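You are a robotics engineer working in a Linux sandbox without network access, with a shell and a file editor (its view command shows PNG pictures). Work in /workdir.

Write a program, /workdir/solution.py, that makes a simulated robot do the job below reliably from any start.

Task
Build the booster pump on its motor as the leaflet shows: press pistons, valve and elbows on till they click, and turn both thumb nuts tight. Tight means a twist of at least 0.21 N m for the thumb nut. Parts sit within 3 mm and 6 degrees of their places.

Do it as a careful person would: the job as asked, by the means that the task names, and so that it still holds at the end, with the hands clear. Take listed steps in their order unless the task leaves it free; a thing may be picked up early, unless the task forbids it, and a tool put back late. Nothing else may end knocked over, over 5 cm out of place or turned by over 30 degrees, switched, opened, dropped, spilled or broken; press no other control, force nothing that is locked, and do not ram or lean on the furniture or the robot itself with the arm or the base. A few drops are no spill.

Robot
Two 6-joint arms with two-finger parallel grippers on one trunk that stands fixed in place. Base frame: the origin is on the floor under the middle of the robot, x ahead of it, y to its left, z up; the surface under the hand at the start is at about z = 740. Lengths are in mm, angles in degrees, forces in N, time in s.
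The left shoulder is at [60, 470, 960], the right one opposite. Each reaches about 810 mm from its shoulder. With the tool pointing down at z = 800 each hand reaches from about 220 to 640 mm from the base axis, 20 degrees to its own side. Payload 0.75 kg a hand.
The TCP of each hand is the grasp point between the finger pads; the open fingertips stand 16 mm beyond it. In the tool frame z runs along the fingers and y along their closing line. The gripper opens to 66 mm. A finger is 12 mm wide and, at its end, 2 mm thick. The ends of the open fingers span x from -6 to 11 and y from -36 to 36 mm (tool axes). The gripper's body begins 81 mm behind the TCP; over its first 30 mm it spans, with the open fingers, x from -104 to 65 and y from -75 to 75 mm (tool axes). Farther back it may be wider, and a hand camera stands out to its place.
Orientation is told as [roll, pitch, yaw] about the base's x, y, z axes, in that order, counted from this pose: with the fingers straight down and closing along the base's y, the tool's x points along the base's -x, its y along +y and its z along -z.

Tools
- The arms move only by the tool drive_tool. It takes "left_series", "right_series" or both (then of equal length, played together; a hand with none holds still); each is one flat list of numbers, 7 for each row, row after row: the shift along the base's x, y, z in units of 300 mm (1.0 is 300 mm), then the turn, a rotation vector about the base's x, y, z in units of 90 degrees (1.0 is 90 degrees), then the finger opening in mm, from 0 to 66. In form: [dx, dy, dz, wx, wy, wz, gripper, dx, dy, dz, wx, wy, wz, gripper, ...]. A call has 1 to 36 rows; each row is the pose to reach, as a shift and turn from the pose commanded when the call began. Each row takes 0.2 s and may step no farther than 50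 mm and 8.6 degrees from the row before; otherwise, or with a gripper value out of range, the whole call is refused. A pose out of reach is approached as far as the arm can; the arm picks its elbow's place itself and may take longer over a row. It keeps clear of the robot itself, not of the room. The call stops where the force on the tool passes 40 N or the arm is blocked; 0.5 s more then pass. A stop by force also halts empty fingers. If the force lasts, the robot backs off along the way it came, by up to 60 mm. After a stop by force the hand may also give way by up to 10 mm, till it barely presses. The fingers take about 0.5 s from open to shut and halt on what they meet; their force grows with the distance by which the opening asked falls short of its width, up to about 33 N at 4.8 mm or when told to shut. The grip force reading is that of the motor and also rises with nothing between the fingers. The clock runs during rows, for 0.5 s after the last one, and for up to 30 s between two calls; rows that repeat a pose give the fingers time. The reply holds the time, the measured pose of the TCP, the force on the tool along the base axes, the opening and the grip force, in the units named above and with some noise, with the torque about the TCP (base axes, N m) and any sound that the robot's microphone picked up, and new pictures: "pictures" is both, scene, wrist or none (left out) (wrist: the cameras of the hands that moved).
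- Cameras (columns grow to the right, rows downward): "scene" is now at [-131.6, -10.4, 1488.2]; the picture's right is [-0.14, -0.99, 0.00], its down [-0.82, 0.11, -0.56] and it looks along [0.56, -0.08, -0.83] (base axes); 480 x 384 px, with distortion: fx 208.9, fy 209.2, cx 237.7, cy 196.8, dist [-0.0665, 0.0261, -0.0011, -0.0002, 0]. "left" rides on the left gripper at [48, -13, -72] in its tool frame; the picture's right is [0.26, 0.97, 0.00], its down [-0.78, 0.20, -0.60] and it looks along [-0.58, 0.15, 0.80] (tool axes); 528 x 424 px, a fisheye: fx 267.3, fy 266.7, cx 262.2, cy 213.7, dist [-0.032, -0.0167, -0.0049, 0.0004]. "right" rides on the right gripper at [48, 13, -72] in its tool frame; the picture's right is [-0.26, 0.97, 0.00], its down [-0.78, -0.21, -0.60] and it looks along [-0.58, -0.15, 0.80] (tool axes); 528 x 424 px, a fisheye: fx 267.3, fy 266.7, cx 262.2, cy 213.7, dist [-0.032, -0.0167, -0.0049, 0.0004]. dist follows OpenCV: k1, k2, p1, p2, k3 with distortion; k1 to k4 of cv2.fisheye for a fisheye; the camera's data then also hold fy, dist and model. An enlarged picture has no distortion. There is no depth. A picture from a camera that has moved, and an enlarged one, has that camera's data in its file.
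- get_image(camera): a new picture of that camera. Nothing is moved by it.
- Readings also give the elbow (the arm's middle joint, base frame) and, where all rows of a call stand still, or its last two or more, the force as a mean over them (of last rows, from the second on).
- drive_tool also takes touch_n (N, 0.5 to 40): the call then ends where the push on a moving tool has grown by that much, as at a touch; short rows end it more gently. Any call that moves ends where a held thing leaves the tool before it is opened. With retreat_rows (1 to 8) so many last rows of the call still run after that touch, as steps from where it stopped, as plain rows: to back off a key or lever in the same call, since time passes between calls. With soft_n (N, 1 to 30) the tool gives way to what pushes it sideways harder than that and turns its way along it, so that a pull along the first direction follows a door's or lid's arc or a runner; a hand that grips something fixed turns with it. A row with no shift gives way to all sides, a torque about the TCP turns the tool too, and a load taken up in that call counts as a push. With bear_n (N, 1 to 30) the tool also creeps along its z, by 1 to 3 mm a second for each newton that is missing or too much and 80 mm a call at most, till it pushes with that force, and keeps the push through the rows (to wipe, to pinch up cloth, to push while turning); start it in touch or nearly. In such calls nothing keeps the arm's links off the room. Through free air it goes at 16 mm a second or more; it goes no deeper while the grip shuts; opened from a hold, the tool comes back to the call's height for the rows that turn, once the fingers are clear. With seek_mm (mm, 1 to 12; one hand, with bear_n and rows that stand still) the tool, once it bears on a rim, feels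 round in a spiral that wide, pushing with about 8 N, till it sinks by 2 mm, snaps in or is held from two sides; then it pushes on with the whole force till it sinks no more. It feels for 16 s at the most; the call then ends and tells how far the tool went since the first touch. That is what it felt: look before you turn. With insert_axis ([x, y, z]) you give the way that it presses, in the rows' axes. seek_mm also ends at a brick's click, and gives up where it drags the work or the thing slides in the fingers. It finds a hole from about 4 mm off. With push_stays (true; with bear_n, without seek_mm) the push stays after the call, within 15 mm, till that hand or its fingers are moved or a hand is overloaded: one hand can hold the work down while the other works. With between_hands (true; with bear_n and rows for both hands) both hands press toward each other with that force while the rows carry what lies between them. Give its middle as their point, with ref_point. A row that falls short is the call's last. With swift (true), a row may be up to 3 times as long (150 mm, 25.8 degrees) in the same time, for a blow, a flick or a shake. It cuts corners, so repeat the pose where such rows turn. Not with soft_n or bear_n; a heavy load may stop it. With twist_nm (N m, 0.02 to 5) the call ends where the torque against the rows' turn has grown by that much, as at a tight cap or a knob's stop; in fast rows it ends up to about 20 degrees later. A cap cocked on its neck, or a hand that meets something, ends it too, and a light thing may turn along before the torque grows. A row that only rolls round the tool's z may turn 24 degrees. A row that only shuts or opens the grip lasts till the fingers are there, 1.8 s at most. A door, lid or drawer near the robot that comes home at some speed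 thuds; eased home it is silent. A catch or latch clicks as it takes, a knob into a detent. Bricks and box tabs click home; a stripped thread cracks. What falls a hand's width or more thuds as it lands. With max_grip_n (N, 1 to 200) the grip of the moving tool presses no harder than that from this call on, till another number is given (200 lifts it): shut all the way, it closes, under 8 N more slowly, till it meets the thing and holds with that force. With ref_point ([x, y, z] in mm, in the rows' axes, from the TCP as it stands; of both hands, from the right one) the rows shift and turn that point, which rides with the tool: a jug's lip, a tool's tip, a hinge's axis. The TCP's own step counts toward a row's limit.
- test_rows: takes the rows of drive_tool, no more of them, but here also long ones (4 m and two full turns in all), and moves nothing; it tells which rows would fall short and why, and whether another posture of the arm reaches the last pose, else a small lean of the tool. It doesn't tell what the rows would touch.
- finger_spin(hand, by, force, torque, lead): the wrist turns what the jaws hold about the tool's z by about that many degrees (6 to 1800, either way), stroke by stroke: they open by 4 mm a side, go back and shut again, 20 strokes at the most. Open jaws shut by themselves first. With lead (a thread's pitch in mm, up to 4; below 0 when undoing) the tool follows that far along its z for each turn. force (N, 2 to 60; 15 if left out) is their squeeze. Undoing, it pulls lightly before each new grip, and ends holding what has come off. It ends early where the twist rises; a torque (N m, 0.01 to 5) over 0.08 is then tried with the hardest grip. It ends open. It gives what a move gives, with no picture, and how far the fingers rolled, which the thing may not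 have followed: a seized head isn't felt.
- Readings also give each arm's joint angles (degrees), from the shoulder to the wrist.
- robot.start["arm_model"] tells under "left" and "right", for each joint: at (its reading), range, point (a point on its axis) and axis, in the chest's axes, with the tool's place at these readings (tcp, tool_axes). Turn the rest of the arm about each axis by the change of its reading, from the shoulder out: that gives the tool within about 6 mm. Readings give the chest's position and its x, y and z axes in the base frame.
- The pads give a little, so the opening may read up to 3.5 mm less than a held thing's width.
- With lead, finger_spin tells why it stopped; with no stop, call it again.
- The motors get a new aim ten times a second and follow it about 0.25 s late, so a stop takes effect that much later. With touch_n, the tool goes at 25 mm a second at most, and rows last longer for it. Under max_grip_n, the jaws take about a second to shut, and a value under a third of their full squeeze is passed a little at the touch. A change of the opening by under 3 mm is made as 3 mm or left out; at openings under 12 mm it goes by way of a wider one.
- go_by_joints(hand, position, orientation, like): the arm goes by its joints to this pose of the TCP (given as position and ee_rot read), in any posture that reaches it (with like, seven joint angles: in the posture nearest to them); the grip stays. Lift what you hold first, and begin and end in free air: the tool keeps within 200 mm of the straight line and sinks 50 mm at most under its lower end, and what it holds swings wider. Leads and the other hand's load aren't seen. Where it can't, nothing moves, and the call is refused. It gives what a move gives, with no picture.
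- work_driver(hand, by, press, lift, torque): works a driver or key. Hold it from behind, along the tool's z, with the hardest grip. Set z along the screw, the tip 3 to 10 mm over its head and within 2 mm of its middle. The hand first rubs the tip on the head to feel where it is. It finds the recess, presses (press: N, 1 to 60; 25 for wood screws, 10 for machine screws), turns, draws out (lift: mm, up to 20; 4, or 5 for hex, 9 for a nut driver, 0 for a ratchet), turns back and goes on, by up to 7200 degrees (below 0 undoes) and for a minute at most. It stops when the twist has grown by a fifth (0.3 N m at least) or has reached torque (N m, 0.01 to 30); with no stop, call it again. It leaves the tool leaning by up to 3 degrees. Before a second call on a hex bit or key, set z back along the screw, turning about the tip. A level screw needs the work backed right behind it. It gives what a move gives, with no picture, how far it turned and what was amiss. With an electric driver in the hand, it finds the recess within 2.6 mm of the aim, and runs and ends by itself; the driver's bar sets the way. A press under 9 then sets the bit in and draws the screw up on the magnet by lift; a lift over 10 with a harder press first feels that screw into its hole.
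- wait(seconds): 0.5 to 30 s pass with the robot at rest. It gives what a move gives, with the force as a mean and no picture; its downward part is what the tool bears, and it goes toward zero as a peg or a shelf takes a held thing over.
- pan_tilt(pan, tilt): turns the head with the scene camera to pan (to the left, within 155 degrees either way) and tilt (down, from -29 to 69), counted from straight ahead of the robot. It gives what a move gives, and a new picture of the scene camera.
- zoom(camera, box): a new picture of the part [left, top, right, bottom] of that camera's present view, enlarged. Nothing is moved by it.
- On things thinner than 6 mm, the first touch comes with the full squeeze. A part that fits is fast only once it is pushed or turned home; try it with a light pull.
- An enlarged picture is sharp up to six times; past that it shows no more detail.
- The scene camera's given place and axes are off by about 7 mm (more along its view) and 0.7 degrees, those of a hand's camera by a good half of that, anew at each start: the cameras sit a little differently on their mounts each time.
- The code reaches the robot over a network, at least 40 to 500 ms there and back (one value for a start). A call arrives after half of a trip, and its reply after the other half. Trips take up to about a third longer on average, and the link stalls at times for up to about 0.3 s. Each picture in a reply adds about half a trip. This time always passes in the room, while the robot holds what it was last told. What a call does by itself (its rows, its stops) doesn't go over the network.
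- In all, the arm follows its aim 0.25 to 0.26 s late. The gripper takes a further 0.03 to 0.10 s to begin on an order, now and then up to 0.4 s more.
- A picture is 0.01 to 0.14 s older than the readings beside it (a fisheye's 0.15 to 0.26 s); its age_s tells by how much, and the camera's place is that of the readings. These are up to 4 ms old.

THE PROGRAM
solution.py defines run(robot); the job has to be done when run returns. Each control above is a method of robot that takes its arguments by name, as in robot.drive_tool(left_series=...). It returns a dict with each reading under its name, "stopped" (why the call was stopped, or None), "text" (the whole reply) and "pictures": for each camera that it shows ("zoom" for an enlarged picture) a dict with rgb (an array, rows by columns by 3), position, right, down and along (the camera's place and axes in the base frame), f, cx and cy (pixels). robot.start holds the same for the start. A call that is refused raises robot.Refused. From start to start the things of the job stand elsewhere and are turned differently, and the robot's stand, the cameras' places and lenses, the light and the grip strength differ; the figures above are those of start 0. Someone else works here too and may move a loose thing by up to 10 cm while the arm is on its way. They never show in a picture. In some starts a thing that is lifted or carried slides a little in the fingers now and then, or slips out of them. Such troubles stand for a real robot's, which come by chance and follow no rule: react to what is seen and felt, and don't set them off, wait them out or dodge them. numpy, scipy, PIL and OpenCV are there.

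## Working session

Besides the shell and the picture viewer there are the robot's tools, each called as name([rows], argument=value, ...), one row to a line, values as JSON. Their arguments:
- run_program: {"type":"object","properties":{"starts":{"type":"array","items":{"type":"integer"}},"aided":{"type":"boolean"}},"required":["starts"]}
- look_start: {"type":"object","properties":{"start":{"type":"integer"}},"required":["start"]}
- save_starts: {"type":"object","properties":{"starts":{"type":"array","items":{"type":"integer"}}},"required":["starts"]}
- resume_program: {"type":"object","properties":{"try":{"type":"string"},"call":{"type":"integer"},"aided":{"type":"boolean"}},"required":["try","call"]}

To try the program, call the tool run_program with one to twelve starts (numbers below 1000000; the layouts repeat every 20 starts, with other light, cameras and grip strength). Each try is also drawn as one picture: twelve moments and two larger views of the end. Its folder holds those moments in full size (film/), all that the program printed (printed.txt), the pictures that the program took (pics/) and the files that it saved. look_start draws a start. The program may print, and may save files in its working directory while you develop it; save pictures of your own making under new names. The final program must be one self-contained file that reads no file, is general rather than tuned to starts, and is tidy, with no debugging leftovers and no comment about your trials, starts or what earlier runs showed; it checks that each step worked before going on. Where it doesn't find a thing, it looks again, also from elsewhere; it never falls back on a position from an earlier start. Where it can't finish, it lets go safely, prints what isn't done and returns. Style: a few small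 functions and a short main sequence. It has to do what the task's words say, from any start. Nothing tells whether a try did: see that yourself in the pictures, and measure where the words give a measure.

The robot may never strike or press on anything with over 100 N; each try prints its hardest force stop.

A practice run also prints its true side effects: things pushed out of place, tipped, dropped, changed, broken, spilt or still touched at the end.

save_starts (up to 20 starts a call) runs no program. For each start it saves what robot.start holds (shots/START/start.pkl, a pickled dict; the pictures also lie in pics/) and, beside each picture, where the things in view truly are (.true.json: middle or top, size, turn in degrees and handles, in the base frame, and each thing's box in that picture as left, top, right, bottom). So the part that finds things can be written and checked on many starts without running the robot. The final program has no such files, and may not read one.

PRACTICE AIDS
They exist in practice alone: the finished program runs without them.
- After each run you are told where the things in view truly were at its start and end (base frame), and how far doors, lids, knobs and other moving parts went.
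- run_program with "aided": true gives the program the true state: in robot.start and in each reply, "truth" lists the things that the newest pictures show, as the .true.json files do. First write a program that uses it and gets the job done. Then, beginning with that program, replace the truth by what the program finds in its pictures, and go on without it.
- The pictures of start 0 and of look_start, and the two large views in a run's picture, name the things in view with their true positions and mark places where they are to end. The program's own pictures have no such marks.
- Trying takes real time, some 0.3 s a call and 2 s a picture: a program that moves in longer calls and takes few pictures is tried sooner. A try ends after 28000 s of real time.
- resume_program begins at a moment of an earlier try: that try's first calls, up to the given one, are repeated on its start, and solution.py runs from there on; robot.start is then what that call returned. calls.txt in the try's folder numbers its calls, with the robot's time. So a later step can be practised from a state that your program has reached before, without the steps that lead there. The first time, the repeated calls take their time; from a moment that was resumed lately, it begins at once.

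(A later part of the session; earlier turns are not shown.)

```bash
cd /workdir && cat src/g_rig.py src/h_plan.py
```

```text
# ---------------------------------------------------------------- seeing

KIT = [MOTOR, BEARING, WOBBLE, HOUSING, DIAPHRAGM, *[PISTON] * 4, VALVE_PLATE, VALVE, GASKET, HEAD, *[NUT, ELBOW] * 2]
BENCH = (470, -50), (250, 510)


class Rig:
    """The robot, with all that it believes of itself and the parts."""

    def __init__(self, robot):
        self.robot, self.belief = robot, Belief()
        self.left, self.right = self.arms = Arm(self, "left"), Arm(self, "right")
        self.neck = Frame(self.belief, None, camera_pose(robot.start["pictures"]["scene"]), spread(0, 0))
        self.scene = Camera(self, "scene", self.neck, np.eye(4), spread((6, 6, 9), .6))
        self.parts, self.lost = [], [Part(self.belief, kind) for kind in KIT]
        self.motor = self.lost[0]
        self.clutter, self.label, self.clicked = None, 0, False

    def call(self, tool, **arguments):
        try:
            reply = getattr(self.robot, tool)(**arguments)
        except self.robot.Refused as refusal:
            raise Trouble(f"{tool} was refused: {refusal}")
        if "left_position" in reply:
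            for arm in self.arms:
                arm.take(reply)
        self.clicked |= any(sound in str(reply.get("heard")) for sound in ("snap", "click"))
        return reply

    def other(self, arm):
        return self.left if arm is self.right else self.right

    def lose(self, part, how):
        """Gives up what is known of a part's place, and ends the attempt."""
        part.ride_on(None)
        self.parts.remove(part)
        self.lost.append(part)
        raise Trouble(f"the {part.kind.name} {how}")

    def hiders(self, camera, thing):
        """What may stand between a camera and a thing."""
        view, place = inv(camera.T), thing.T[:3, 3]
        return [(view @ other.T, other.solids, .8 if isinstance(other, Fingers) else -.25)
                for other in self.parts + [arm.fingers for arm in self.arms]
                if other is not thing and norm(other.T[:3, 3] - place) < (400 if isinstance(other, Fingers) else 130)]

    def locate(self, picture, camera, thing):
        """Fits a thing to a picture and takes that in, if it fits."""
        T, H = thing.seen_from(camera)
        fit = picture.fit(thing.solids, T, H @ self.belief.cov @ H.T + np.diag(spread(.1, .05) ** 2), self.hiders(camera, thing))
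        fits = fit.merit >= (.4 if isinstance(thing, Fingers) else .5)
        if fits:
            self.belief.learn(H, fit.information, fit.pull)
        return fits

    def around(self, camera, part):
        """Points round where a camera expects a part, the wider the more that is in doubt."""
        H = part.seen_from(camera)[1][:3]
        half = part.kind.radius + 2 + 2 * np.sqrt(np.trace(H @ self.belief.cov @ H.T))
        return moved(part.T, np.vstack([np.c_[compass(45) * half, np.full(8, z)] for z in (part.kind.bottom, part.kind.height)]))

    def look(self, camera, part, *doubts):
        """Looks at a part, allowing for one more doubt each time, till it fits."""
        for doubt in doubts:
            part.loosen(doubt)
            if self.locate(camera.picture(self.around(camera, part)), camera, part):
                return True
        return False


def spot_parts(rig, picture, camera, kinds, place, extent):
    """Searches a picture for parts of some kinds; yields each new one's kind and its pose in the camera's frame."""
    found = [(score, kind, fit.T) for kind in kinds for score, fit in search(picture, camera.T, kind, place, extent)]
    for score, kind, T in sorted(found, key=lambda each: -each[0]):
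        behind = moved(camera.T, 1.2 * moved(T, [[0, 0, kind.height / 2]]))
        if score > .35 and not any(solid.hides(moved(inv(part.T), behind), (inv(part.T) @ camera.T)[:3, 3], 2)[0]
                                   for part in rig.parts for solid in part.solids):
            yield kind, T


def adopt(rig, picture, camera, part, T):
    """Takes in that a lost part stands upright where a picture shows it."""
    seen_before, kind = part.T[2, 3] > 0, part.kind
    if kind is MOTOR and abs(wrap(yaw_of(camera.T @ T) - yaw_of(part.T))) > 90:
        T = T @ at(yaw=180)
    rig.lost.remove(part)
    rig.parts.append(part)
    part.put(camera, T, spread(1.5, 2))
    part.loosen(spread(0, 0), .02 * (part.T - camera.T)[:3, 3])
    rig.locate(picture, camera, part)
    part.ride_on(None)
    level, doubt = (TRAY_DEPTH, 4) if seen_before and kind is not MOTOR else (kind.rests, .5)
    part.expect(None, at(*part.T[:2, 3], TABLE_Z + level, yaw_of(part.T)), spread((999, 999, doubt), (.15, .15, 999)))


def views(rig):
    """Pictures of the bench from one place after another, each with its camera and the area to search."""
    for arm in rig.arms:
        park(rig, arm)
    for turned in (False, True):
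        if turned:
            rig.neck.local = camera_pose(rig.call("pan_tilt", pan=-4, tilt=50)["pictures"]["scene"])
        yield rig.scene.panorama(corners_of((*BENCH[0], TABLE_Z + 25), (*BENCH[1], 25))), rig.scene, *BENCH
    for arm, side in ((rig.right, -1), (rig.left, 1)):
        for y in (290, 50):
            place = np.add(rig.motor.T[:2, 3] if rig.motor in rig.parts else BENCH[0], (-20, side * y))
            travel(rig, arm, arm.fingers, viewpoint(arm, (*place, TABLE_Z), 0, (5, 15, 25, 35), (380, 450, 520)))
            yield arm.camera.panorama(corners_of((*place, TABLE_Z), (150, 150, 0))), arm.camera, place, (150, 150)
        park(rig, arm)


def find(rig):
    """Searches for the lost parts, the motor first, till all are found or no view is left."""
    for picture, camera, place, extent in views(rig):
        for kinds in ({MOTOR}, set(KIT) - {MOTOR}):
            for kind, T in spot_parts(rig, picture, camera, kinds & {part.kind for part in rig.lost}, place, extent):
                part = next((part for part in rig.lost if part.kind is kind), None)
                if part:
                    adopt(rig, picture, camera, part, T)
        if camera is rig.scene and rig.motor in rig.parts:
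            rig.label += label_side(picture, camera, rig.motor)
            rig.clutter = clutter(picture, camera, rig.motor)
        if not rig.lost:
            return


def clutter(picture, camera, motor):
    """The points of the table that do not look like the mat on which the motor stands."""
    view, points = inv(camera.T), grid(motor.T[:2, 3], 280, 5)
    around_base = moved(motor.T, np.c_[compass(10) * (105, 85), np.full(36, MOTOR.bottom)])
    mat = np.median(picture.colours(around_base, view), 0)
    return points[likeness(picture.colours(np.c_[points, np.full(len(points), TABLE_Z)], view), mat) < .35]


def label_side(picture, camera, motor):
    """Evidence that the label is on the motor's -y side (above 0) or opposite (below 0)."""
    T, votes = motor.seen_from(camera)[0], 0
    eye = inv(T)[:2, 3]
    for side, angle in itertools.product((-1, 1), np.radians(np.arange(-36, 37, 6))):
        outward = side * np.array([np.sin(angle), -np.cos(angle)])
        points = np.array([[*outward * 33.8, z] for z in (-38, -44, -60, -66, -78, -84)])
        if outward @ eye > .5 * norm(eye) and picture.in_view(points, T, motor.solids, ()).all():
            light = picture.colours(points, T).mean(1) + 10
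            votes += side * np.clip(np.log(np.median(light[:4]) / light[4:].mean()) - .45, -.45, .45)
    return votes


def calibrate(rig, arm):
    """Learns the errors of an arm and its camera from the motor and the hand's own fingers."""
    camera, motor, seen = arm.camera, rig.motor, 0
    rig.locate(camera.picture(moved(arm.fingers.T, corners_of((0, 0, -14), (12, 42, 18)))), camera, arm.fingers)
    for turn, leans in ((0, (20, 30, 40, 50)), (-35, (5, 15, 25, 40, 55)), (35, (25, 35, 45, 55)), (0, (45, 55)),
                        (20, (10, 25, 40, 55))):
        travel(rig, arm, arm.fingers, viewpoint(arm, motor.T[:3, 3], turn, leans, (270, 320, 380, 450)))
        picture = camera.picture(rig.around(camera, motor), 0)
        if rig.locate(picture, camera, motor):
            seen += 1
            rig.label += label_side(picture, camera, motor)
        if seen == 4:
            break
    if seen < 3:
        rig.lose(motor, f"is not where the {arm.side} hand's camera expects it")
# ---------------------------------------------------------------- planning

CLEAR_Z = FLANGE_Z + STUD_TIP + 20
LEANS = np.arange(0, 47, 5.)
HANDOVER_COST = 4


def joints_at(arm, T):
    return arm.linkage.inverse(T @ inv(TIP)) - arm.joints.offsets


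def strain(arm, T):
    """How awkward a pose of the fingertips is for fine work; infinite where the arm is all but stretched."""
    joints = joints_at(arm, T)
    _, _, elbow, roll, bend, spin = joints
    if not within_limits(joints) or elbow < 33:
        return np.inf
    return (roll / 70) ** 2 + (spin / 130) ** 2 + (max(52 - elbow, 0) / 10) ** 2 + (max(30 - bend, 0) / 10) ** 2


def floor(rig, place):
    """The least height at which to travel over a place."""
    return np.interp(norm(place[:2] - rig.motor.T[:2, 3]), (135, 230), (CLEAR_Z, TABLE_Z + 62))


def clearance(T, opening, points):
    """How near the gripper comes to some points or its body to the table, with its fingertips at T."""
    solids, near = gripper(opening), moved(inv(T), points)
    body = min(moved(T, solid.skin)[:, 2].min() for solid in PALM) - TABLE_Z - TRAY_DEPTH - 8
    near = near[norm(near - [0, 0, -70], axis=1) < 165]
    return min([body] + [solid.distance(near).min() for solid in solids if len(near)])


def obstacles(rig, part):
    return np.vstack([moved(other.T, other.kind.skin) for other in rig.parts if other is not part])


def cost(arm, T, rise, opening, points):
    """How badly the fingertips come down to T, with care over the last rise mm."""
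    poses = T, at(z=rise) @ T
    total = max(strain(arm, each) for each in poses)
    if total == np.inf or joints_at(arm, at(z=max(floor(arm.rig, T[:3, 3]) - T[2, 3], rise) + 10) @ T)[2] < 22:
        return np.inf
    room = min(clearance(each, opening, points) for each in poses)
    return np.inf if room < .3 else total + 6 / room


def grip_pose(heading, lean, depth, wall=0):
    """The fingertips' pose in a part's frame, with their lowest corner at depth and their pads across its axis."""
    rim = np.vstack([np.linspace(FINGER[i], FINGER[j], 100) for i, j in ((4, 0), (0, 1), (1, 5))])
    rim = moved(leaning(0, lean), rim)
    ahead = rim[rim[:, 2] <= rim[:, 2].min() + 3.5, 0]
    return at(yaw=heading) @ at(-(ahead.min() + ahead.max()) / 2, wall, depth - rim[:, 2].min()) @ leaning(0, lean)


def best_turn(arm, kind, T, grip, rise, opening, points):
    """The cost and the pose of the easiest of a part's like poses."""
    return least((cost(arm, T @ at(yaw=yaw) @ grip, rise, opening, points), T @ at(yaw=yaw))
                 for yaw in np.arange(0, 359, kind.period or 15))


def lies_flat(kind, T):
    """Whether a part is too thin to be held unless the fingertips touch what it lies on."""
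    return kind.grip_z < 0 and T[2, 3] < TABLE_Z + STAND_HEIGHT - 3.5


def plan_leg(rig, part, start, goal, entry):
    """The cost, the arm and the fingertips' pose in the part's frame of the best way from start to goal."""
    kind, points, best = part.kind, obstacles(rig, part), (np.inf, None, None)
    for lean, heading, wall in itertools.product(LEANS, kind.headings, kind.walls):
        grip = grip_pose(heading, lean, 0 if lies_flat(kind, start) else kind.grip_z, wall)
        for arm in rig.arms:
            total = (lean / 30) ** 2 + (wrap(heading, 90) / 25) ** 2 * (kind.period > 90)
            for T, rise, opening in ((goal, entry + 10, kind.ajar), (start, 40, kind.ajar + 5)):
                more, turned = best_turn(arm, kind, T, grip, rise, opening, points) if total < best[0] else (np.inf, T)
                total += more
            best = least([best, (total, arm, inv(start) @ turned @ grip)])
    return best


def free_places(rig, part):
    """Some poses on the bare mat in which a part has room, well within reach of both arms."""
    taken = KDTree(np.vstack([rig.clutter, obstacles(rig, part)[:, :2]]))
    spots, places = grid(rig.motor.T[:2, 3], 225, 15), []
    far = np.max([norm(spots - arm.linkage.shoulder[:2], axis=1) for arm in rig.arms], 0)
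    for yaw in np.arange(0, part.kind.period or 1, 30):
        outline = moved(at(yaw=yaw), part.kind.skin[::1 + len(part.kind.skin) // 60])[:, :2]
        room = taken.query(spots[:, None] + outline)[0].min(1)
        merit = np.where(room > 9, 4 * np.minimum(room, 25) - far, -np.inf)
        for _ in range(2):
            if merit.max() > -np.inf:
                places.append(at(*spots[merit.argmax()], TABLE_Z, yaw))
                merit[norm(spots - places[-1][:2, 3], axis=1) < 50] = -np.inf
    return places


def plan_route(rig, part, goal, entry):
    """The arm and the grip to pick a part with and, where one grip will not do, a place to put it down on the way."""
    best = (*plan_leg(rig, part, part.T, goal, entry), None)
    for place in free_places(rig, part) if best[0] > HANDOVER_COST + 6 else ():
        total, arm, grip = plan_leg(rig, part, part.T, place, 20)
        if total + HANDOVER_COST < best[0]:
            best = least([best, (total + HANDOVER_COST + plan_leg(rig, part, place, goal, entry)[0], arm, grip, place)])
    if best[0] == np.inf:
        raise Trouble(f"there is no way to grip the {part.kind.name}")
    return best[1:]


def travel(rig, arm, frame, T):
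    """Brings a frame that rides on the hand to T, over the parts and round or over the motor."""
    start = frame.T
    if start[2, 3] < floor(rig, start[:3, 3]) - 8:
        arm.go(frame, at(z=floor(rig, start[:3, 3]) - start[2, 3]) @ start)
    over = at(z=max(floor(rig, T[:3, 3]) - T[2, 3], 0)) @ T
    arm.move(arm.swing_to(frame, over, functools.partial(floor, rig)))
    if over[2, 3] > T[2, 3]:
        arm.go(frame, T)


def viewpoint(arm, target, turn, leans, distances):
    """A pose of the fingertips from which the hand's camera looks past them at a point."""
    mount = arm.camera.seen_from(arm.fingers)[0]
    poses = [at(*target) @ leaning(arm.linkage.heading(target) + turn, lean) @ at(*-moved(mount, [0, -.28 * far, .96 * far]))
             for far, lean in itertools.product(distances, leans)]
    return least((max(strain(arm, T), 5), T) for T in poses)[1]


def stand_at(rig, arm, T):
    if norm((T - arm.fingers.T)[:3, 3]) > 35:
        travel(rig, arm, arm.fingers, T)


def park(rig, arm):
    stand_at(rig, arm, at(380, arm.linkage.shoulder[1], 990) @ leaning(0, 10))


def watch(rig, arm):
    """Puts a hand where its camera sees the top of the pump from the side."""
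    stand_at(rig, arm, viewpoint(arm, moved(rig.motor.T, [0, 0, 45]), 0, (38, 45, 52), (320, 360, 400, 450)))
```

```bash
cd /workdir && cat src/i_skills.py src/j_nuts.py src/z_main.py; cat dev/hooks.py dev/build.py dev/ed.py
```

```text
# ---------------------------------------------------------------- picking and putting down

def pick(rig, arm, part, grip):
    kind, fingers, camera = part.kind, arm.fingers, arm.camera
    arm.opening = min(kind.ajar + 5, 66)
    travel(rig, arm, fingers, at(z=50 + kind.height / 2) @ part.T @ grip)
    if not rig.look(camera, part, spread((1, 1, 0), (0, 0, 4)), spread((4, 4, 1), (0, 0, 6))):
        rig.lose(part, "is not where it was")
    if kind.period < 90:
        grip = at(yaw=yaw_of(inv(part.T) @ fingers.T @ inv(grip))) @ grip
    arm.go(fingers, at(z=kind.height - kind.grip_z + 12) @ part.T @ grip)
    tips = moved(fingers.T, corners_of((0, 0, -6), (6, arm.opening / 2 + 3, 6)))
    picture = camera.picture(np.vstack([rig.around(camera, part), tips]))
    if not rig.locate(picture, camera, part):
        rig.lose(part, "is not where it was")
    rig.locate(picture, camera, fingers)
    arm.settle(fingers, at(z=kind.height - kind.grip_z + 6) @ part.T @ grip, 2, 3)
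    close_on(arm, part, part.T @ grip)
    part.ride_on(fingers)
    part.loosen(spread(.8, 1.5))
    arm.held = part
    arm.go(part, at(z=45) @ part.T)


def close_on(arm, part, T):
    """Goes down to a grip and shuts the fingers; for a flat part they first touch down beside it."""
    kind, fingers, flat = part.kind, arm.fingers, lies_flat(part.kind, part.T)
    arm.go(fingers, at(z=1 + 4 * flat) @ T)
    arm.settle(fingers, at(z=3 * flat) @ T, 1)
    rest = arm.rest()
    if flat:
        slide(arm, fingers, T, -1.5, rest)
        arm.bear(rest, 6)
    arm.grip(kind.shut)
    if flat:
        arm.relax(rest)
    if not (kind.shut or kind.width) - 4.5 < fingers.opening < kind.width + 2.5:
        raise Trouble(f"the {kind.name} is not between the fingers")


def slide(arm, frame, goal, end, rest):
    """Lowers a frame that rides on the hand to the height end over its goal, or till it meets something."""
    height = (frame.T - goal)[2, 3]
    while (frame.T - goal)[2, 3] > end + .5 and height > end - 6 and arm.load(rest) < 6:
        height -= np.clip(((frame.T - goal)[2, 3] - end) / 2, 3, 10)
        if not arm.follow(arm.line_to(frame, at(z=height) @ goal), free=False):
            return


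def lowest(part):
    """How far above its support a held part has to be let go for the fingertips to stay clear."""
    return max(0, 1 - moved(inv(part.local), FINGER[:2])[:, 2].min())


def let_go(arm, opening):
    arm.grip(opening)
    arm.held = None
    arm.go(arm.fingers, at(z=30) @ arm.fingers.T)


def check_hold(rig, arm, part):
    """Sees how a part sits in the fingers, where it may have slid."""
    if not rig.look(arm.camera, part, spread(1, 2), spread(4, 9)):
        print(f"The {part.kind.name} is hard to see in the fingers.")


def put_down(rig, arm, part, places):
    check_hold(rig, arm, part)
    points, kind = obstacles(rig, part), part.kind
    _, T = least(best_turn(arm, kind, place, inv(part.local), 30, kind.ajar, points) for place in places)
    travel(rig, arm, part, at(z=30) @ T)
    arm.settle(part, at(z=18) @ T, 2)
    rest = arm.rest()
    slide(arm, part, T, lowest(part) - 1, rest)
    arm.relax(rest)
    part.put(None, at(*part.T[:2, 3], TABLE_Z, yaw_of(part.T)), spread((2, 2, .7), (.2, .2, 3)))
    let_go(arm, min(kind.ajar + 5, 66))


def fetch(rig, part, goal, entry):
    """Gets a part into a hand that can bring it to its goal, if need be by way of the mat; gives that arm."""
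    for _ in range(3):
        arm, grip, place = plan_route(rig, part, goal, entry)
        crossing = place is not None or norm((part.T - rig.motor.T)[:2, 3]) < 200 or (arm is rig.left) == ((part.T - rig.motor.T)[1, 3] < 0)
        (park if crossing else watch)(rig, rig.other(arm))
        pick(rig, arm, part, grip)
        if place is None:
            return arm
        put_down(rig, arm, part, [place])
    raise Trouble(f"no hand can bring the {part.kind.name} to the pump")


# ---------------------------------------------------------------- fitting parts

def measure(rig, arm, part, support, goal):
    """Looks with both hands at a part and at its place; gives the cameras that saw the part, with their pictures."""
    points = np.vstack([moved(part.T, part.kind.skin), moved(goal, part.kind.skin)])
    points = corners_of((points.min(0) + points.max(0)) / 2, np.ptp(points, axis=0) / 2)
    pictures = [(each.camera, each.camera.picture(points, 15)) for each in (arm, rig.other(arm))]
    things = [part, support] + [rig.motor] * (support is not rig.motor)
    return [(camera, picture) for camera, picture in pictures if [rig.locate(picture, camera, thing) for thing in things][0]]


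def check_motor(rig, arm):
    watch(rig, arm)
    if not rig.look(arm.camera, rig.motor, spread((.15, .15, 0), (0, 0, .1)), spread((5, 5, 0), (0, 0, 4))):
        rig.lose(rig.motor, "is not where it was")


def enter(arm, part, goal, entry, rest):
    """Lowers a held part lightly, centred over its goal; gives the last readings in free air."""
    blocked, before = 0, 0
    for _ in range(16):
        *aside, height = (part.T - goal)[:3, 3]
        if entry + 1.5 < height < before - 1:
            rest = arm.rest()
        blocked, before = blocked + (arm.load(rest) > 4.5), height
        if height < entry - 2.5 or blocked > 2:
            break
        sink = max(height - entry - 2, 2.5 if norm(aside) < .7 or height < entry else .3)
        arm.nudge(part, at(z=height - min(sink, .7 * (6 - arm.load(rest)))) @ goal, .5)
    return rest


def thread_on(rig, arm, part, support, seat, entry):
    """Brings a held part over the studs or the peg that guide it; gives its goal and the readings in free air."""
    kind, points = part.kind, obstacles(rig, part)
    total, T = best_turn(arm, kind, support.T @ seat, inv(part.local), entry + 10, kind.ajar, points)
    turned = inv(support.T) @ T

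    def goal(height=0):
        return at(z=height) @ support.T @ turned

    travel(rig, arm, part, goal(entry + 26))
    for aside in [(0, 0)] * 2 + list(1.2 * compass(90)):
        part.loosen(spread(.8, 1.8))
        for height in (15, 7):
            arm.go(part, goal(entry + height))
            arm.settle(part, goal(entry + height), 2.5)
            if not measure(rig, arm, part, support, goal(entry - kind.height)):
                check_hold(rig, arm, part)
        rest = enter(arm, part, at(*aside) @ goal(), entry, arm.rest())
        if (part.T - goal())[2, 3] < entry - 2.5:
            return goal(), rest
        arm.relax(rest)
    raise Trouble(f"the {kind.name} does not go on")


def press(rig, arm, rest, most, done):
    """Presses straight down, harder and harder, till done."""
    for load in (*range(6, most, 4), most, most):
        if done():
            break
        arm.bear(rest, load)
    arm.relax(rest)


def put_on(rig, arm, part, support, seat, entry):
    """Seats a held part and lets it go; tells whether it was felt to go home."""
    kind = part.kind
    check_hold(rig, arm, part)
    check_motor(rig, rig.other(arm))
    goal, rest = thread_on(rig, arm, part, support, seat, entry)
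    end = lowest(part)

    def home():
        return rig.clicked if kind.clicks else (part.T - goal)[2, 3] < end + 1

    slide(arm, part, goal, end, rest)
    press(rig, arm, rest, 30 if kind.radius < 40 else 14, home)
    felt = rig.clicked if kind.clicks else (part.T - goal)[2, 3] < end + 2
    part.put(support, seat, spread(1, 1))
    let_go(arm, kind.ajar)
    return felt


def height_over_seat(rig, arm, part, support, seat):
    """Looks how far a part on the pump lies above its seat; None if it is not seen there."""
    part.put(support, seat @ at(z=1), spread((.8, .8, 2.5), (1, 1, 3 if part.kind.period > 90 else 8)))
    seen = measure(rig, arm, part, support, part.T)
    if part.kind.radius > 40:
        seen = [camera for camera, picture in seen
                if picture.painted(part.kind.paint, part.seen_from(camera)[0], rig.hiders(camera, part)) > .25]
    return (part.local - seat)[2, 3] if seen else None


def push_home(rig, part):
    """Presses on a part that sits too high with the shut fingertips; gives the arm that did it."""
    top, points = moved(part.T, [0, 25 * (part.kind.radius > 40), part.kind.height]), obstacles(rig, part)
    poses = [(arm, lean, at(*top, arm.linkage.heading(top) + turn) @ grip_pose(0, lean, 0))
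             for arm, lean, turn in itertools.product(rig.arms, LEANS, range(-60, 61, 20))]
    _, arm, T = least((cost(arm, T, 20, 0, points) + (lean / 15) ** 2, arm, T) for arm, lean, T in poses)
    watch(rig, rig.other(arm))
    arm.opening = 0
    travel(rig, arm, arm.fingers, at(z=25) @ T)
    arm.settle(arm.fingers, at(z=14) @ T, 2)
    arm.settle(arm.fingers, at(z=6) @ T, .8)
    rest = arm.rest()
    slide(arm, arm.fingers, T, -2, rest)
    press(rig, arm, rest, 34, lambda: rig.clicked)
    arm.go(arm.fingers, at(z=30) @ arm.fingers.T)
    arm.grip(40)
    return arm


def check_seat(rig, arm, part, support, seat, felt):
    """Makes sure that a part is on its seat, and presses it home if it is not."""
    for pushes in range(3):
        height = height_over_seat(rig, arm, part, support, seat)
        if height is None:
            watch(rig, arm)
            height = height_over_seat(rig, arm, part, support, seat)
        if height is None and not felt:
            rig.lose(part, "is not on the pump")
        if height is None or (rig.clicked or pushes and height < 1 if part.kind.clicks else height < 1.8):
            part.expect(support, seat @ at(yaw=yaw_of(inv(seat) @ part.local)), spread((.6, .6, .15), (.1, .1, 99)))
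            return
        arm = push_home(rig, part)
    raise Trouble(f"the {part.kind.name} does not go home")


def mount(rig, part, support, seat, entry):
    """Fits a part, going on from wherever it is."""
    arm, felt = rig.right, False
    if part in rig.lost or rig.motor in rig.lost:
        find(rig)
    if part in rig.lost:
        rig.lost.remove(part)
        rig.parts.append(part)
        part.parent = support
    if part.parent is None:
        arm, rig.clicked = fetch(rig, part, support.T @ seat, entry), False
        felt = put_on(rig, arm, part, support, seat, entry)
    else:
        check_motor(rig, rig.left)
        watch(rig, arm)
    check_seat(rig, arm, part, support, seat, felt)
# ---------------------------------------------------------------- turning the nuts

NUT_SEAT, THREAD, PITCH = 58, 6.6, 1
NUT_OPEN, LIGHT_GRIP = 42, 6
TIGHT = .32


def sweep(rig, arm, nut, lean):
    """The longest clockwise run of headings over which the fingers can hold a nut."""
    grip, points, low = grip_pose(0, lean, 5), obstacles(rig, nut), moved(rig.motor.T, [*nut.local[:2, 3], NUT_SEAT])
    headings = arm.linkage.heading(low) + np.arange(150, -151, -7.5)
    runs = itertools.groupby(headings, lambda heading: cost(arm, at(*low, heading) @ grip, THREAD, NUT_OPEN, points) < 9)
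    return max((list(run) for free, run in runs if free), key=len, default=[])


def check_nut(rig, arm, nut):
    """Looks where a nut is now; the motor may have shifted under it."""
    nut.loosen(spread((0, 0, .15), (0, 0, 8)))
    for shift in (.3, 3):
        rig.motor.loosen(spread((shift, shift, 0), (0, 0, .7 * shift)))
        picture = arm.camera.picture(moved(nut.T, corners_of((0, 0, 0), (24, 24, 14))))
        if rig.locate(picture, arm.camera, nut):
            rig.locate(picture, arm.camera, next(part for part in rig.parts if part.kind is HEAD))
            return
    raise Trouble("the thumb nut is not where it was")


def tighten(rig, nut):
    """Runs a nut down with a light grip, which slips at the seat, then turns it on firmly till it is tight."""
    sweeps = [(arm, lean, sweep(rig, arm, nut, lean)) for arm, lean in itertools.product(rig.arms, np.arange(0, 56, 5))]
    _, arm, lean, headings = least((lean / 3.5 - min(len(run), 28) - 99 * (len(run) > 8), arm, lean, run) for arm, lean, run in sweeps)
    if len(headings) < 5:
        raise Trouble("no hand has room to turn the thumb nut")
    fingers, grip, span = arm.fingers, grip_pose(0, lean, 5), headings[0] - headings[-1]

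    def around_nut(heading, rise=0):
        return at(*nut.T[:3, 3] + [0, 0, rise], heading) @ grip

    def arc(stations, rise=0):
        return [arm.joints_for(fingers, around_nut(heading, rise)) for heading in stations]

    check_motor(rig, rig.other(arm))
    park(rig, rig.other(arm))
    arm.opening, idle, at_seat = NUT_OPEN, [.05], 0
    travel(rig, arm, fingers, around_nut(headings[0], 25))
    check_nut(rig, arm, nut)
    arm.settle(fingers, around_nut(headings[0], 16), 2.5)
    arm.go(fingers, around_nut(headings[0], 2))
    for _ in range(int(720 * THREAD / PITCH / span)):
        arm.settle(fingers, around_nut(headings[0]), 1.5, 3)
        if at_seat < 250:
            arm.grip(0, LIGHT_GRIP)
            arm.follow(arc(headings[1:], -1.5), free=False)
            idle.append(arm.twist)
            nut.local = nut.local @ at(z=-min(.9 * PITCH * span / 360, nut.local[2, 3] - NUT_SEAT))
        elif turn_firmly(arm, arc(np.arange(headings[0], headings[-1], -3)[1:], -1.5), np.median(idle)):
            let_go(arm, NUT_OPEN)
            return
        arm.grip(NUT_OPEN)
        arm.move(arc(headings[-2::-1], -1))
        check_nut(rig, arm, nut)
        at_seat += span * (nut.local[2, 3] < NUT_SEAT + 1)
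    raise Trouble("the thumb nut does not get tight")


def turn_firmly(arm, path, idle):
    """Turns in small steps with the full grip; tells whether the twist grew enough over that of a running nut."""
    arm.grip(0)
    for joints in path:
        if not arm.follow([joints], free=False):
            return False
        if arm.twist > TIGHT + max(idle, .05):
            return True
    return False
# ---------------------------------------------------------------- the job

def leaflet(facing):
    """The steps: a part's kind, what it goes on, its seat there, and how far above that it is first guided."""
    return [(BEARING, MOTOR, at(), 10.7), (WOBBLE, MOTOR, at(z=4), 8), (HOUSING, MOTOR, at(), STUD_TIP),
            (DIAPHRAGM, MOTOR, at(z=20), STUD_TIP - 20), *((PISTON, DIAPHRAGM, at(x, y, 3), 6) for x, y in PEGS),
            (VALVE_PLATE, MOTOR, at(z=23), STUD_TIP - 23), (VALVE, VALVE_PLATE, at(z=15), 6),
            (GASKET, MOTOR, at(z=38), STUD_TIP - 38), (HEAD, MOTOR, at(z=40), STUD_TIP - 40),
            *((NUT, MOTOR, at(x, 0, NUT_SEAT + THREAD), STUD_TIP - NUT_SEAT - THREAD) for x in STUDS),
            *((ELBOW, HEAD, at(0, y, 23.3, facing), 13.7) for y in SPIGOTS)]


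def get_ready(rig):
    find(rig)
    if rig.motor in rig.lost:
        raise Trouble("the motor is not to be seen")
    for arm in rig.arms:
        calibrate(rig, arm)
        watch(rig, arm)


def stand_back(rig):
    """Puts down what a hand still holds, and gets both hands clear."""
    for arm in rig.arms:
        if arm.held:
            arm.go(arm.held, at(z=30) @ arm.held.T)
            park(rig, rig.other(arm))
            put_down(rig, arm, arm.held, free_places(rig, arm.held))
        elif arm.fingers.T[2, 3] < floor(rig, arm.fingers.T[:3, 3]):
            let_go(arm, min(arm.fingers.opening + 10, 66))
    for arm in rig.arms:
        park(rig, arm)


def persist(rig, action, *arguments):
    """Does something; after trouble it stands back and tries again. Tells whether it worked."""
    for _ in range(4):
        try:
            action(rig, *arguments)
            return True
        except Trouble as trouble:
            print(f"Trouble: {trouble}.")
            if action is not stand_back:
                persist(rig, stand_back)
    return False


def do_step(rig, kind, on, seat, entry):
    part = next(part for part in rig.parts + rig.lost if part.kind is kind and part.parent is None)
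    support = next(part for part in rig.parts + rig.lost if part.kind is on)
    return persist(rig, mount, part, support, seat, entry) and (kind is not NUT or persist(rig, tighten, part))


def run(robot):
    rig = Rig(robot)
    ready = persist(rig, get_ready)
    steps = leaflet(facing=180 * (rig.label < 0))
    while ready and steps and do_step(rig, *steps[0]):
        steps.pop(0)
    persist(rig, stand_back)
    print("Not done: " + ", ".join(kind.name for kind, *_ in steps) + "." if steps else "The pump is built.")

# ================= dev hooks
import pickle, time, traceback, os, sys, io
np.set_printoptions(precision=2, suppress=True, linewidth=250)
CFG = dict(stop=99, resume=None, draw=True)
#CFG
_S = dict(calls=0, pic=None, n=0, clock=0, t0=time.time())
_log = open('log.txt', 'w', buffering=1)
_fits = open('fits.pkl', 'wb')
def LOG(*a): print(f"[{_S['calls']}]", *a, file=_log)
def F(v, p=1): return '(' + ' '.join(f'{x:.{p}f}' for x in np.ravel(v)) + ')'
class Rec:
    def __init__(s, robot): s.r = robot; s.start = robot.start; s.Refused = robot.Refused; s.f = open('replies.pkl', 'wb'); s.dump('start', {}, robot.start)
    def dump(s, name, kw, o):
        o2 = dict(o); o2['pictures'] = {k: {**p, 'rgb': cv2.imencode('.png', np.asarray(p['rgb']), [cv2.IMWRITE_PNG_COMPRESSION, 1])[1]} for k, p in (o.get('pictures') or {}).items()}
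        pickle.dump((name, kw, o2), s.f); s.f.flush()
    def __getattr__(s, name):
        def f(**kw):
            o = getattr(s.r, name)(**kw); _S['calls'] += 1; _S['clock'] = o.get('clock', _S['clock']); s.dump(name, kw, o)
            if o.get('truth'): _S['truth'] = o['truth']
            if o.get('stopped'): LOG('STOPPED', o['stopped'])
            for k in o:
                if any(w in k for w in ('sound', 'reach', 'heard', 'short', 'micro')): LOG('KEY', k, o[k])
            for l in o['text'].split('\n'):
                if any(w in l for w in ('click', 'thud', 'crack', 'slid', 'left the')): LOG('TEXT', l)
            return o
        return f
def wrap_(owner, name, before=None, after=None):
    g = owner if isinstance(owner, dict) else None
    if g is not None and name not in g: return
    if g is None and not hasattr(owner, name): return
    orig = g[name] if g is not None else getattr(owner, name)
    def f(*a, **k):
        b = before(*a, **k) if before else None
        r = orig(*a, **k)
        if after: after(r, b, *a, **k)
        return r
    if g is not None: g[name] = f
    else: setattr(owner, name, f)
def nm(t): return t.kind.name if hasattr(t, 'kind') else type(t).__name__
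def _flush():
    if _S['pic'] is not None and CFG['draw']: cv2.imwrite(f"fit_{_S['picn']:04d}.jpg", _S['im'][..., ::-1], [cv2.IMWRITE_JPEG_QUALITY, 88])
def _overlay(pic, solids, T, others):
    if pic is not _S['pic']: _S['pic'] = pic; _S['picn'] = getattr(pic, 'number', _S['calls']); _S['im'] = pic.image.clip(0, 255).astype(np.uint8)
    P, t = pic.outline(solids, T, others)
    if len(P):
        uv, n = pic.project(P, t, T); close = max(1, .2 * pic.f / T[2, 3]); d, g = pic.nearest_edges(uv, n, 2 * close)
        for u, ok in zip(uv, (g > 0) & (abs(d) < close)): cv2.circle(_S['im'], tuple((u * 16).astype(int).tolist()), 16, (0, 255, 0) if ok else (255, 0, 0), -1, cv2.LINE_AA, 4)
    _flush(); return len(P)
wrap_(Picture, '__init__', after=lambda r, b, s, *a, **k: setattr(s, 'number', _S['calls']))
wrap_(Picture, 'fit', after=lambda r, b, s, solids, T, cov, others=(): _S.update(fit=(r, solids, T, cov, others)))
def _loc(r, b, rig, pic, cam, thing, *a, **k):
    if 'fit' not in _S: return
    fit, solids, T, cov, others = _S.pop('fit'); n = _overlay(pic, solids, fit.T, others)
    if r and hasattr(thing, 'kind'): _P(_fits).dump((pic.number, thing.kind, fit.T, fit.share, others)); _fits.flush()
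    d = untwist(inv(T) @ fit.T); d[:3] = thing.T[:3, :3] @ d[:3]
    LOG(f"  fit p{pic.number} {cam.name:5} {nm(thing):13} {'ok ' if r else 'BAD'} sh {fit.share:.2f} me {fit.merit:.2f} n {n} d", F(d), 'sd', F(np.sqrt(np.diag(cov))), f'{time.time() - b:.1f}s')
wrap_(Rig, 'locate', before=lambda *a, **k: time.time(), after=_loc)
def _line(r, b, arm, frame, T, *a, **k): _S['aim'] = (frame, T)
wrap_(Arm, 'nudge', before=lambda arm, frame, T, *a: _line(0, 0, arm, frame, T)); wrap_(Arm, 'line_to', after=_line); wrap_(Arm, 'swing_to', after=_line)
def _send(r, b, arm, aims, **k):
    s = ''
    if _S.get('aim'):
        fr, T = _S.pop('aim'); s = f"{nm(fr)} to {F(T[:3, 3])} err {F((fr.T - T)[:3, 3])} rot {F(untwist(fr.T @ inv(T))[3:])}"
    else: s = f"tips {F(arm.fingers.T[:3, 3])}"
    LOG(f"{arm.side[0].upper()} t{_S['clock']:.0f} n{len(aims)}", s, 'F', F(arm.force), 'M', arm.twist, f'g {arm.fingers.opening}', 'q', F(arm.joints.read, 0), k or '')
wrap_(Arm, 'send', after=_send)
G = globals()
wrap_(G, 'plan_leg', after=lambda r, b, rig, part, *a, **k: LOG('plan', r[1] and r[1].side, nm(part), f'{r[0]:.1f}', '' if r[2] is None else f'lean {180 - tilt_of(r[2]):.0f} heading {yaw_of(r[2] @ DOWN):.0f}'))
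wrap_(G, 'height_over_seat', after=lambda r, b, rig, arm, part, support, seat: LOG('SEAT', nm(part), r if r is None else F(untwist(inv(seat) @ part.local))))
wrap_(G, 'put_on', after=lambda r, b, *a: LOG('felt', r))
wrap_(G, 'check_nut', after=lambda r, b, rig, arm, nut: LOG('nut', F(nut.local[:3, 3]), F(yaw_of(nut.local) % (360 / 14)), 'motor', F(untwist(rig.motor.T))))
wrap_(G, 'turn_firmly', after=lambda r, b, arm, path, idle: LOG('FIRM', r, arm.twist, 'idle', idle))
wrap_(G, 'adopt', after=lambda r, b, rig, pic, cam, part, T: LOG('found', cam.name, nm(part), F(part.T[:3, 3], 0), F(yaw_of(part.T), 0)))
wrap_(Picture, 'painted', after=lambda r, b, s, paint, T, others=(): others and LOG('paint', f'{r:.2f}'))
_print = print
def print(*a, **k):
    if 'file' not in k: _print(f"[{_S['calls']}] PRINT", *a, file=_log)
    _print(*a, **k)
wrap_(G, 'calibrate', after=lambda r, b, rig, arm: LOG('offsets', F(arm.joints.offsets, 2), 'label', rig.label, 'motor', F(untwist(rig.motor.T), 1)))
for _n in 'enter slide pick thread_on let_go press measure put_down push_home tighten stand_back find'.split():
    wrap_(G, _n, before=lambda *a, _n=_n, **k: LOG('--', _n) if _n != 'travel' else None)
class _P(pickle.Pickler):
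    def persistent_id(s, o):
        if isinstance(o, Rec): return 'robot'
        if isinstance(o, Kind): return 'K' + o.name
        if isinstance(o, type) and G.get(o.__name__) is o and o.__module__ == Rig.__module__: return 'C' + o.__name__
        if isinstance(o, list):
            for k in G.values():
                if isinstance(k, Kind) and k.solids is o: return 'S' + k.name
class _U(pickle.Unpickler):
    def persistent_load(s, i):
        if i == 'robot': return s.robot
        if i[0] == 'C': return G[i[1:]]
        k = next(k for k in G.values() if isinstance(k, Kind) and k.name == i[1:]); return k if i[0] == 'K' else k.solids
def checkpoint(rig, i):
    with open(f'state_{i}.pkl', 'wb') as f: _P(f).dump((rig, _S['calls']))
    LOG(f'==== checkpoint {i} real {time.time() - _S["t0"]:.0f}s')
    for p in rig.parts:
        if p.parent is not None or p is rig.motor: LOG('     ', nm(p), F(untwist(inv(rig.motor.T) @ p.T if p is not rig.motor else p.T)))
def run(robot):
    robot = Rec(robot)
    try:
        if CFG['resume']:
            u = _U(open(f"/workdir/runs/{CFG['resume'][0]}/state_{CFG['resume'][1]}.pkl", 'rb')); u.robot = robot; rig, _S['calls'] = u.load(); first = CFG['resume'][1]
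        else:
            rig = Rig(robot); first = 0
            if not persist(rig, get_ready): return
        _S['rig'] = rig
        if 'pre' in G: pre(rig)
        STEPS = leaflet(180 * (rig.label < 0))
        for i in range(min(first, len(STEPS)), len(STEPS) + 1):
            checkpoint(rig, i)
            if i >= min(CFG['stop'], len(STEPS)): break
            LOG('==== step', i, STEPS[i][0].name, f"t{_S['clock']:.0f}")
            if not do_step(rig, *STEPS[i]): print('FAILED at step', i, STEPS[i][0].name); break
        if 'extra' in G: extra(rig)
        persist(rig, stand_back)
    except Exception as e:
        LOG(traceback.format_exc()); print('EXC', repr(e)[:300])
"""python3 dev/build.py final | dev [cfg python] [extra file]"""
import glob,sys
s=''.join(open(f).read().rstrip('\n')+'\n\n\n' for f in sorted(glob.glob('/workdir/src/*.py'))).rstrip('\n')+'\n'
if sys.argv[1]=='dev':
    s+=open('/workdir/dev/hooks.py').read().replace('#CFG','CFG.update(%s)'%(sys.argv[2] if len(sys.argv)>2 else ''))
    for f in sys.argv[3:]: s+=open(f).read()
compile(s,'solution.py','exec');open('/workdir/solution.py','w').write(s)
import glob
def path(f): return '/workdir/'+f if '/' in f else glob.glob(f'/workdir/src/{f}*.py')[0]
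def sub(f,a,b,n=1):
    f=path(f);s=open(f).read();assert a in s,(f,a);assert n==0 or s.count(a)==n,(f,a,s.count(a));open(f,'w').write(s.replace(a,b))
def between(f,a,b,new):
    f=path(f);s=open(f).read();i=s.index(a);j=s.index(b,i+1) if b else len(s);open(f,'w').write(s[:i]+new+s[j:])
```

```bash
cd /workdir; grep -n -E "==== step 1[2-3]|tighten" runs/036_start8/log.txt; cat dev/lg.sh dev/s2.sh dev/en.sh
```

```text
1128:[651] ==== step 12 thumb nut t846
1226:[719] -- tighten
1349:[821] ==== step 13 thumb nut t1196
#!/bin/bash
# lg.sh run from to : compact log
awk -v a=$2 -v b=$3 '{n=$1; gsub(/[\[\]]/,"",n); if ((n+0>=a && n+0<=b) || $1 !~ /^\[/) print}' /workdir/runs/$1*/log.txt | sed -E 's/ q \([^)]*\)//; s/ M \([^)]*\)//; s/ [0-9.]+s$//; s/\{.max_grip_n.: 200\}//; s/ sd \(.*//; s/ n[0-9]+ / /' | cut -c1-${4:-150}
#!/bin/bash
grep -v "^\[[0-9]*\]       " /workdir/runs/$1*/log.txt | sed -E 's/ to \([^)]*\)//; s/ t[0-9]+//; s/   fit//; s/ +/ /g; s/ sd \(.*//; s/\{.twist.*/T/; s/\{.max_grip.*/G/; s/Fingers //; s/ rot \([^)]*\)//; s/ q \([^)]*\)//' | cut -c1-140
#!/bin/bash
# en.sh RUN from to : only moves of held parts, with rot
/workdir/dev/lg.sh $1 $2 $3 200 | grep -E "^\[[0-9]+\] ([RL] |--)" | sed -E 's/ t[0-9]+//; s/ M [-0-9.]+//; s/ g [0-9.]+ *//; s/(drive housing|head gasket|valve plate|pump head|diaphragm|outlet valve|thumb nut|cam bearing|wobble plate|piston|elbow) //; s/to \([-0-9.]+ [-0-9.]+ ([-0-9.]+)\)/z\1/'
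```

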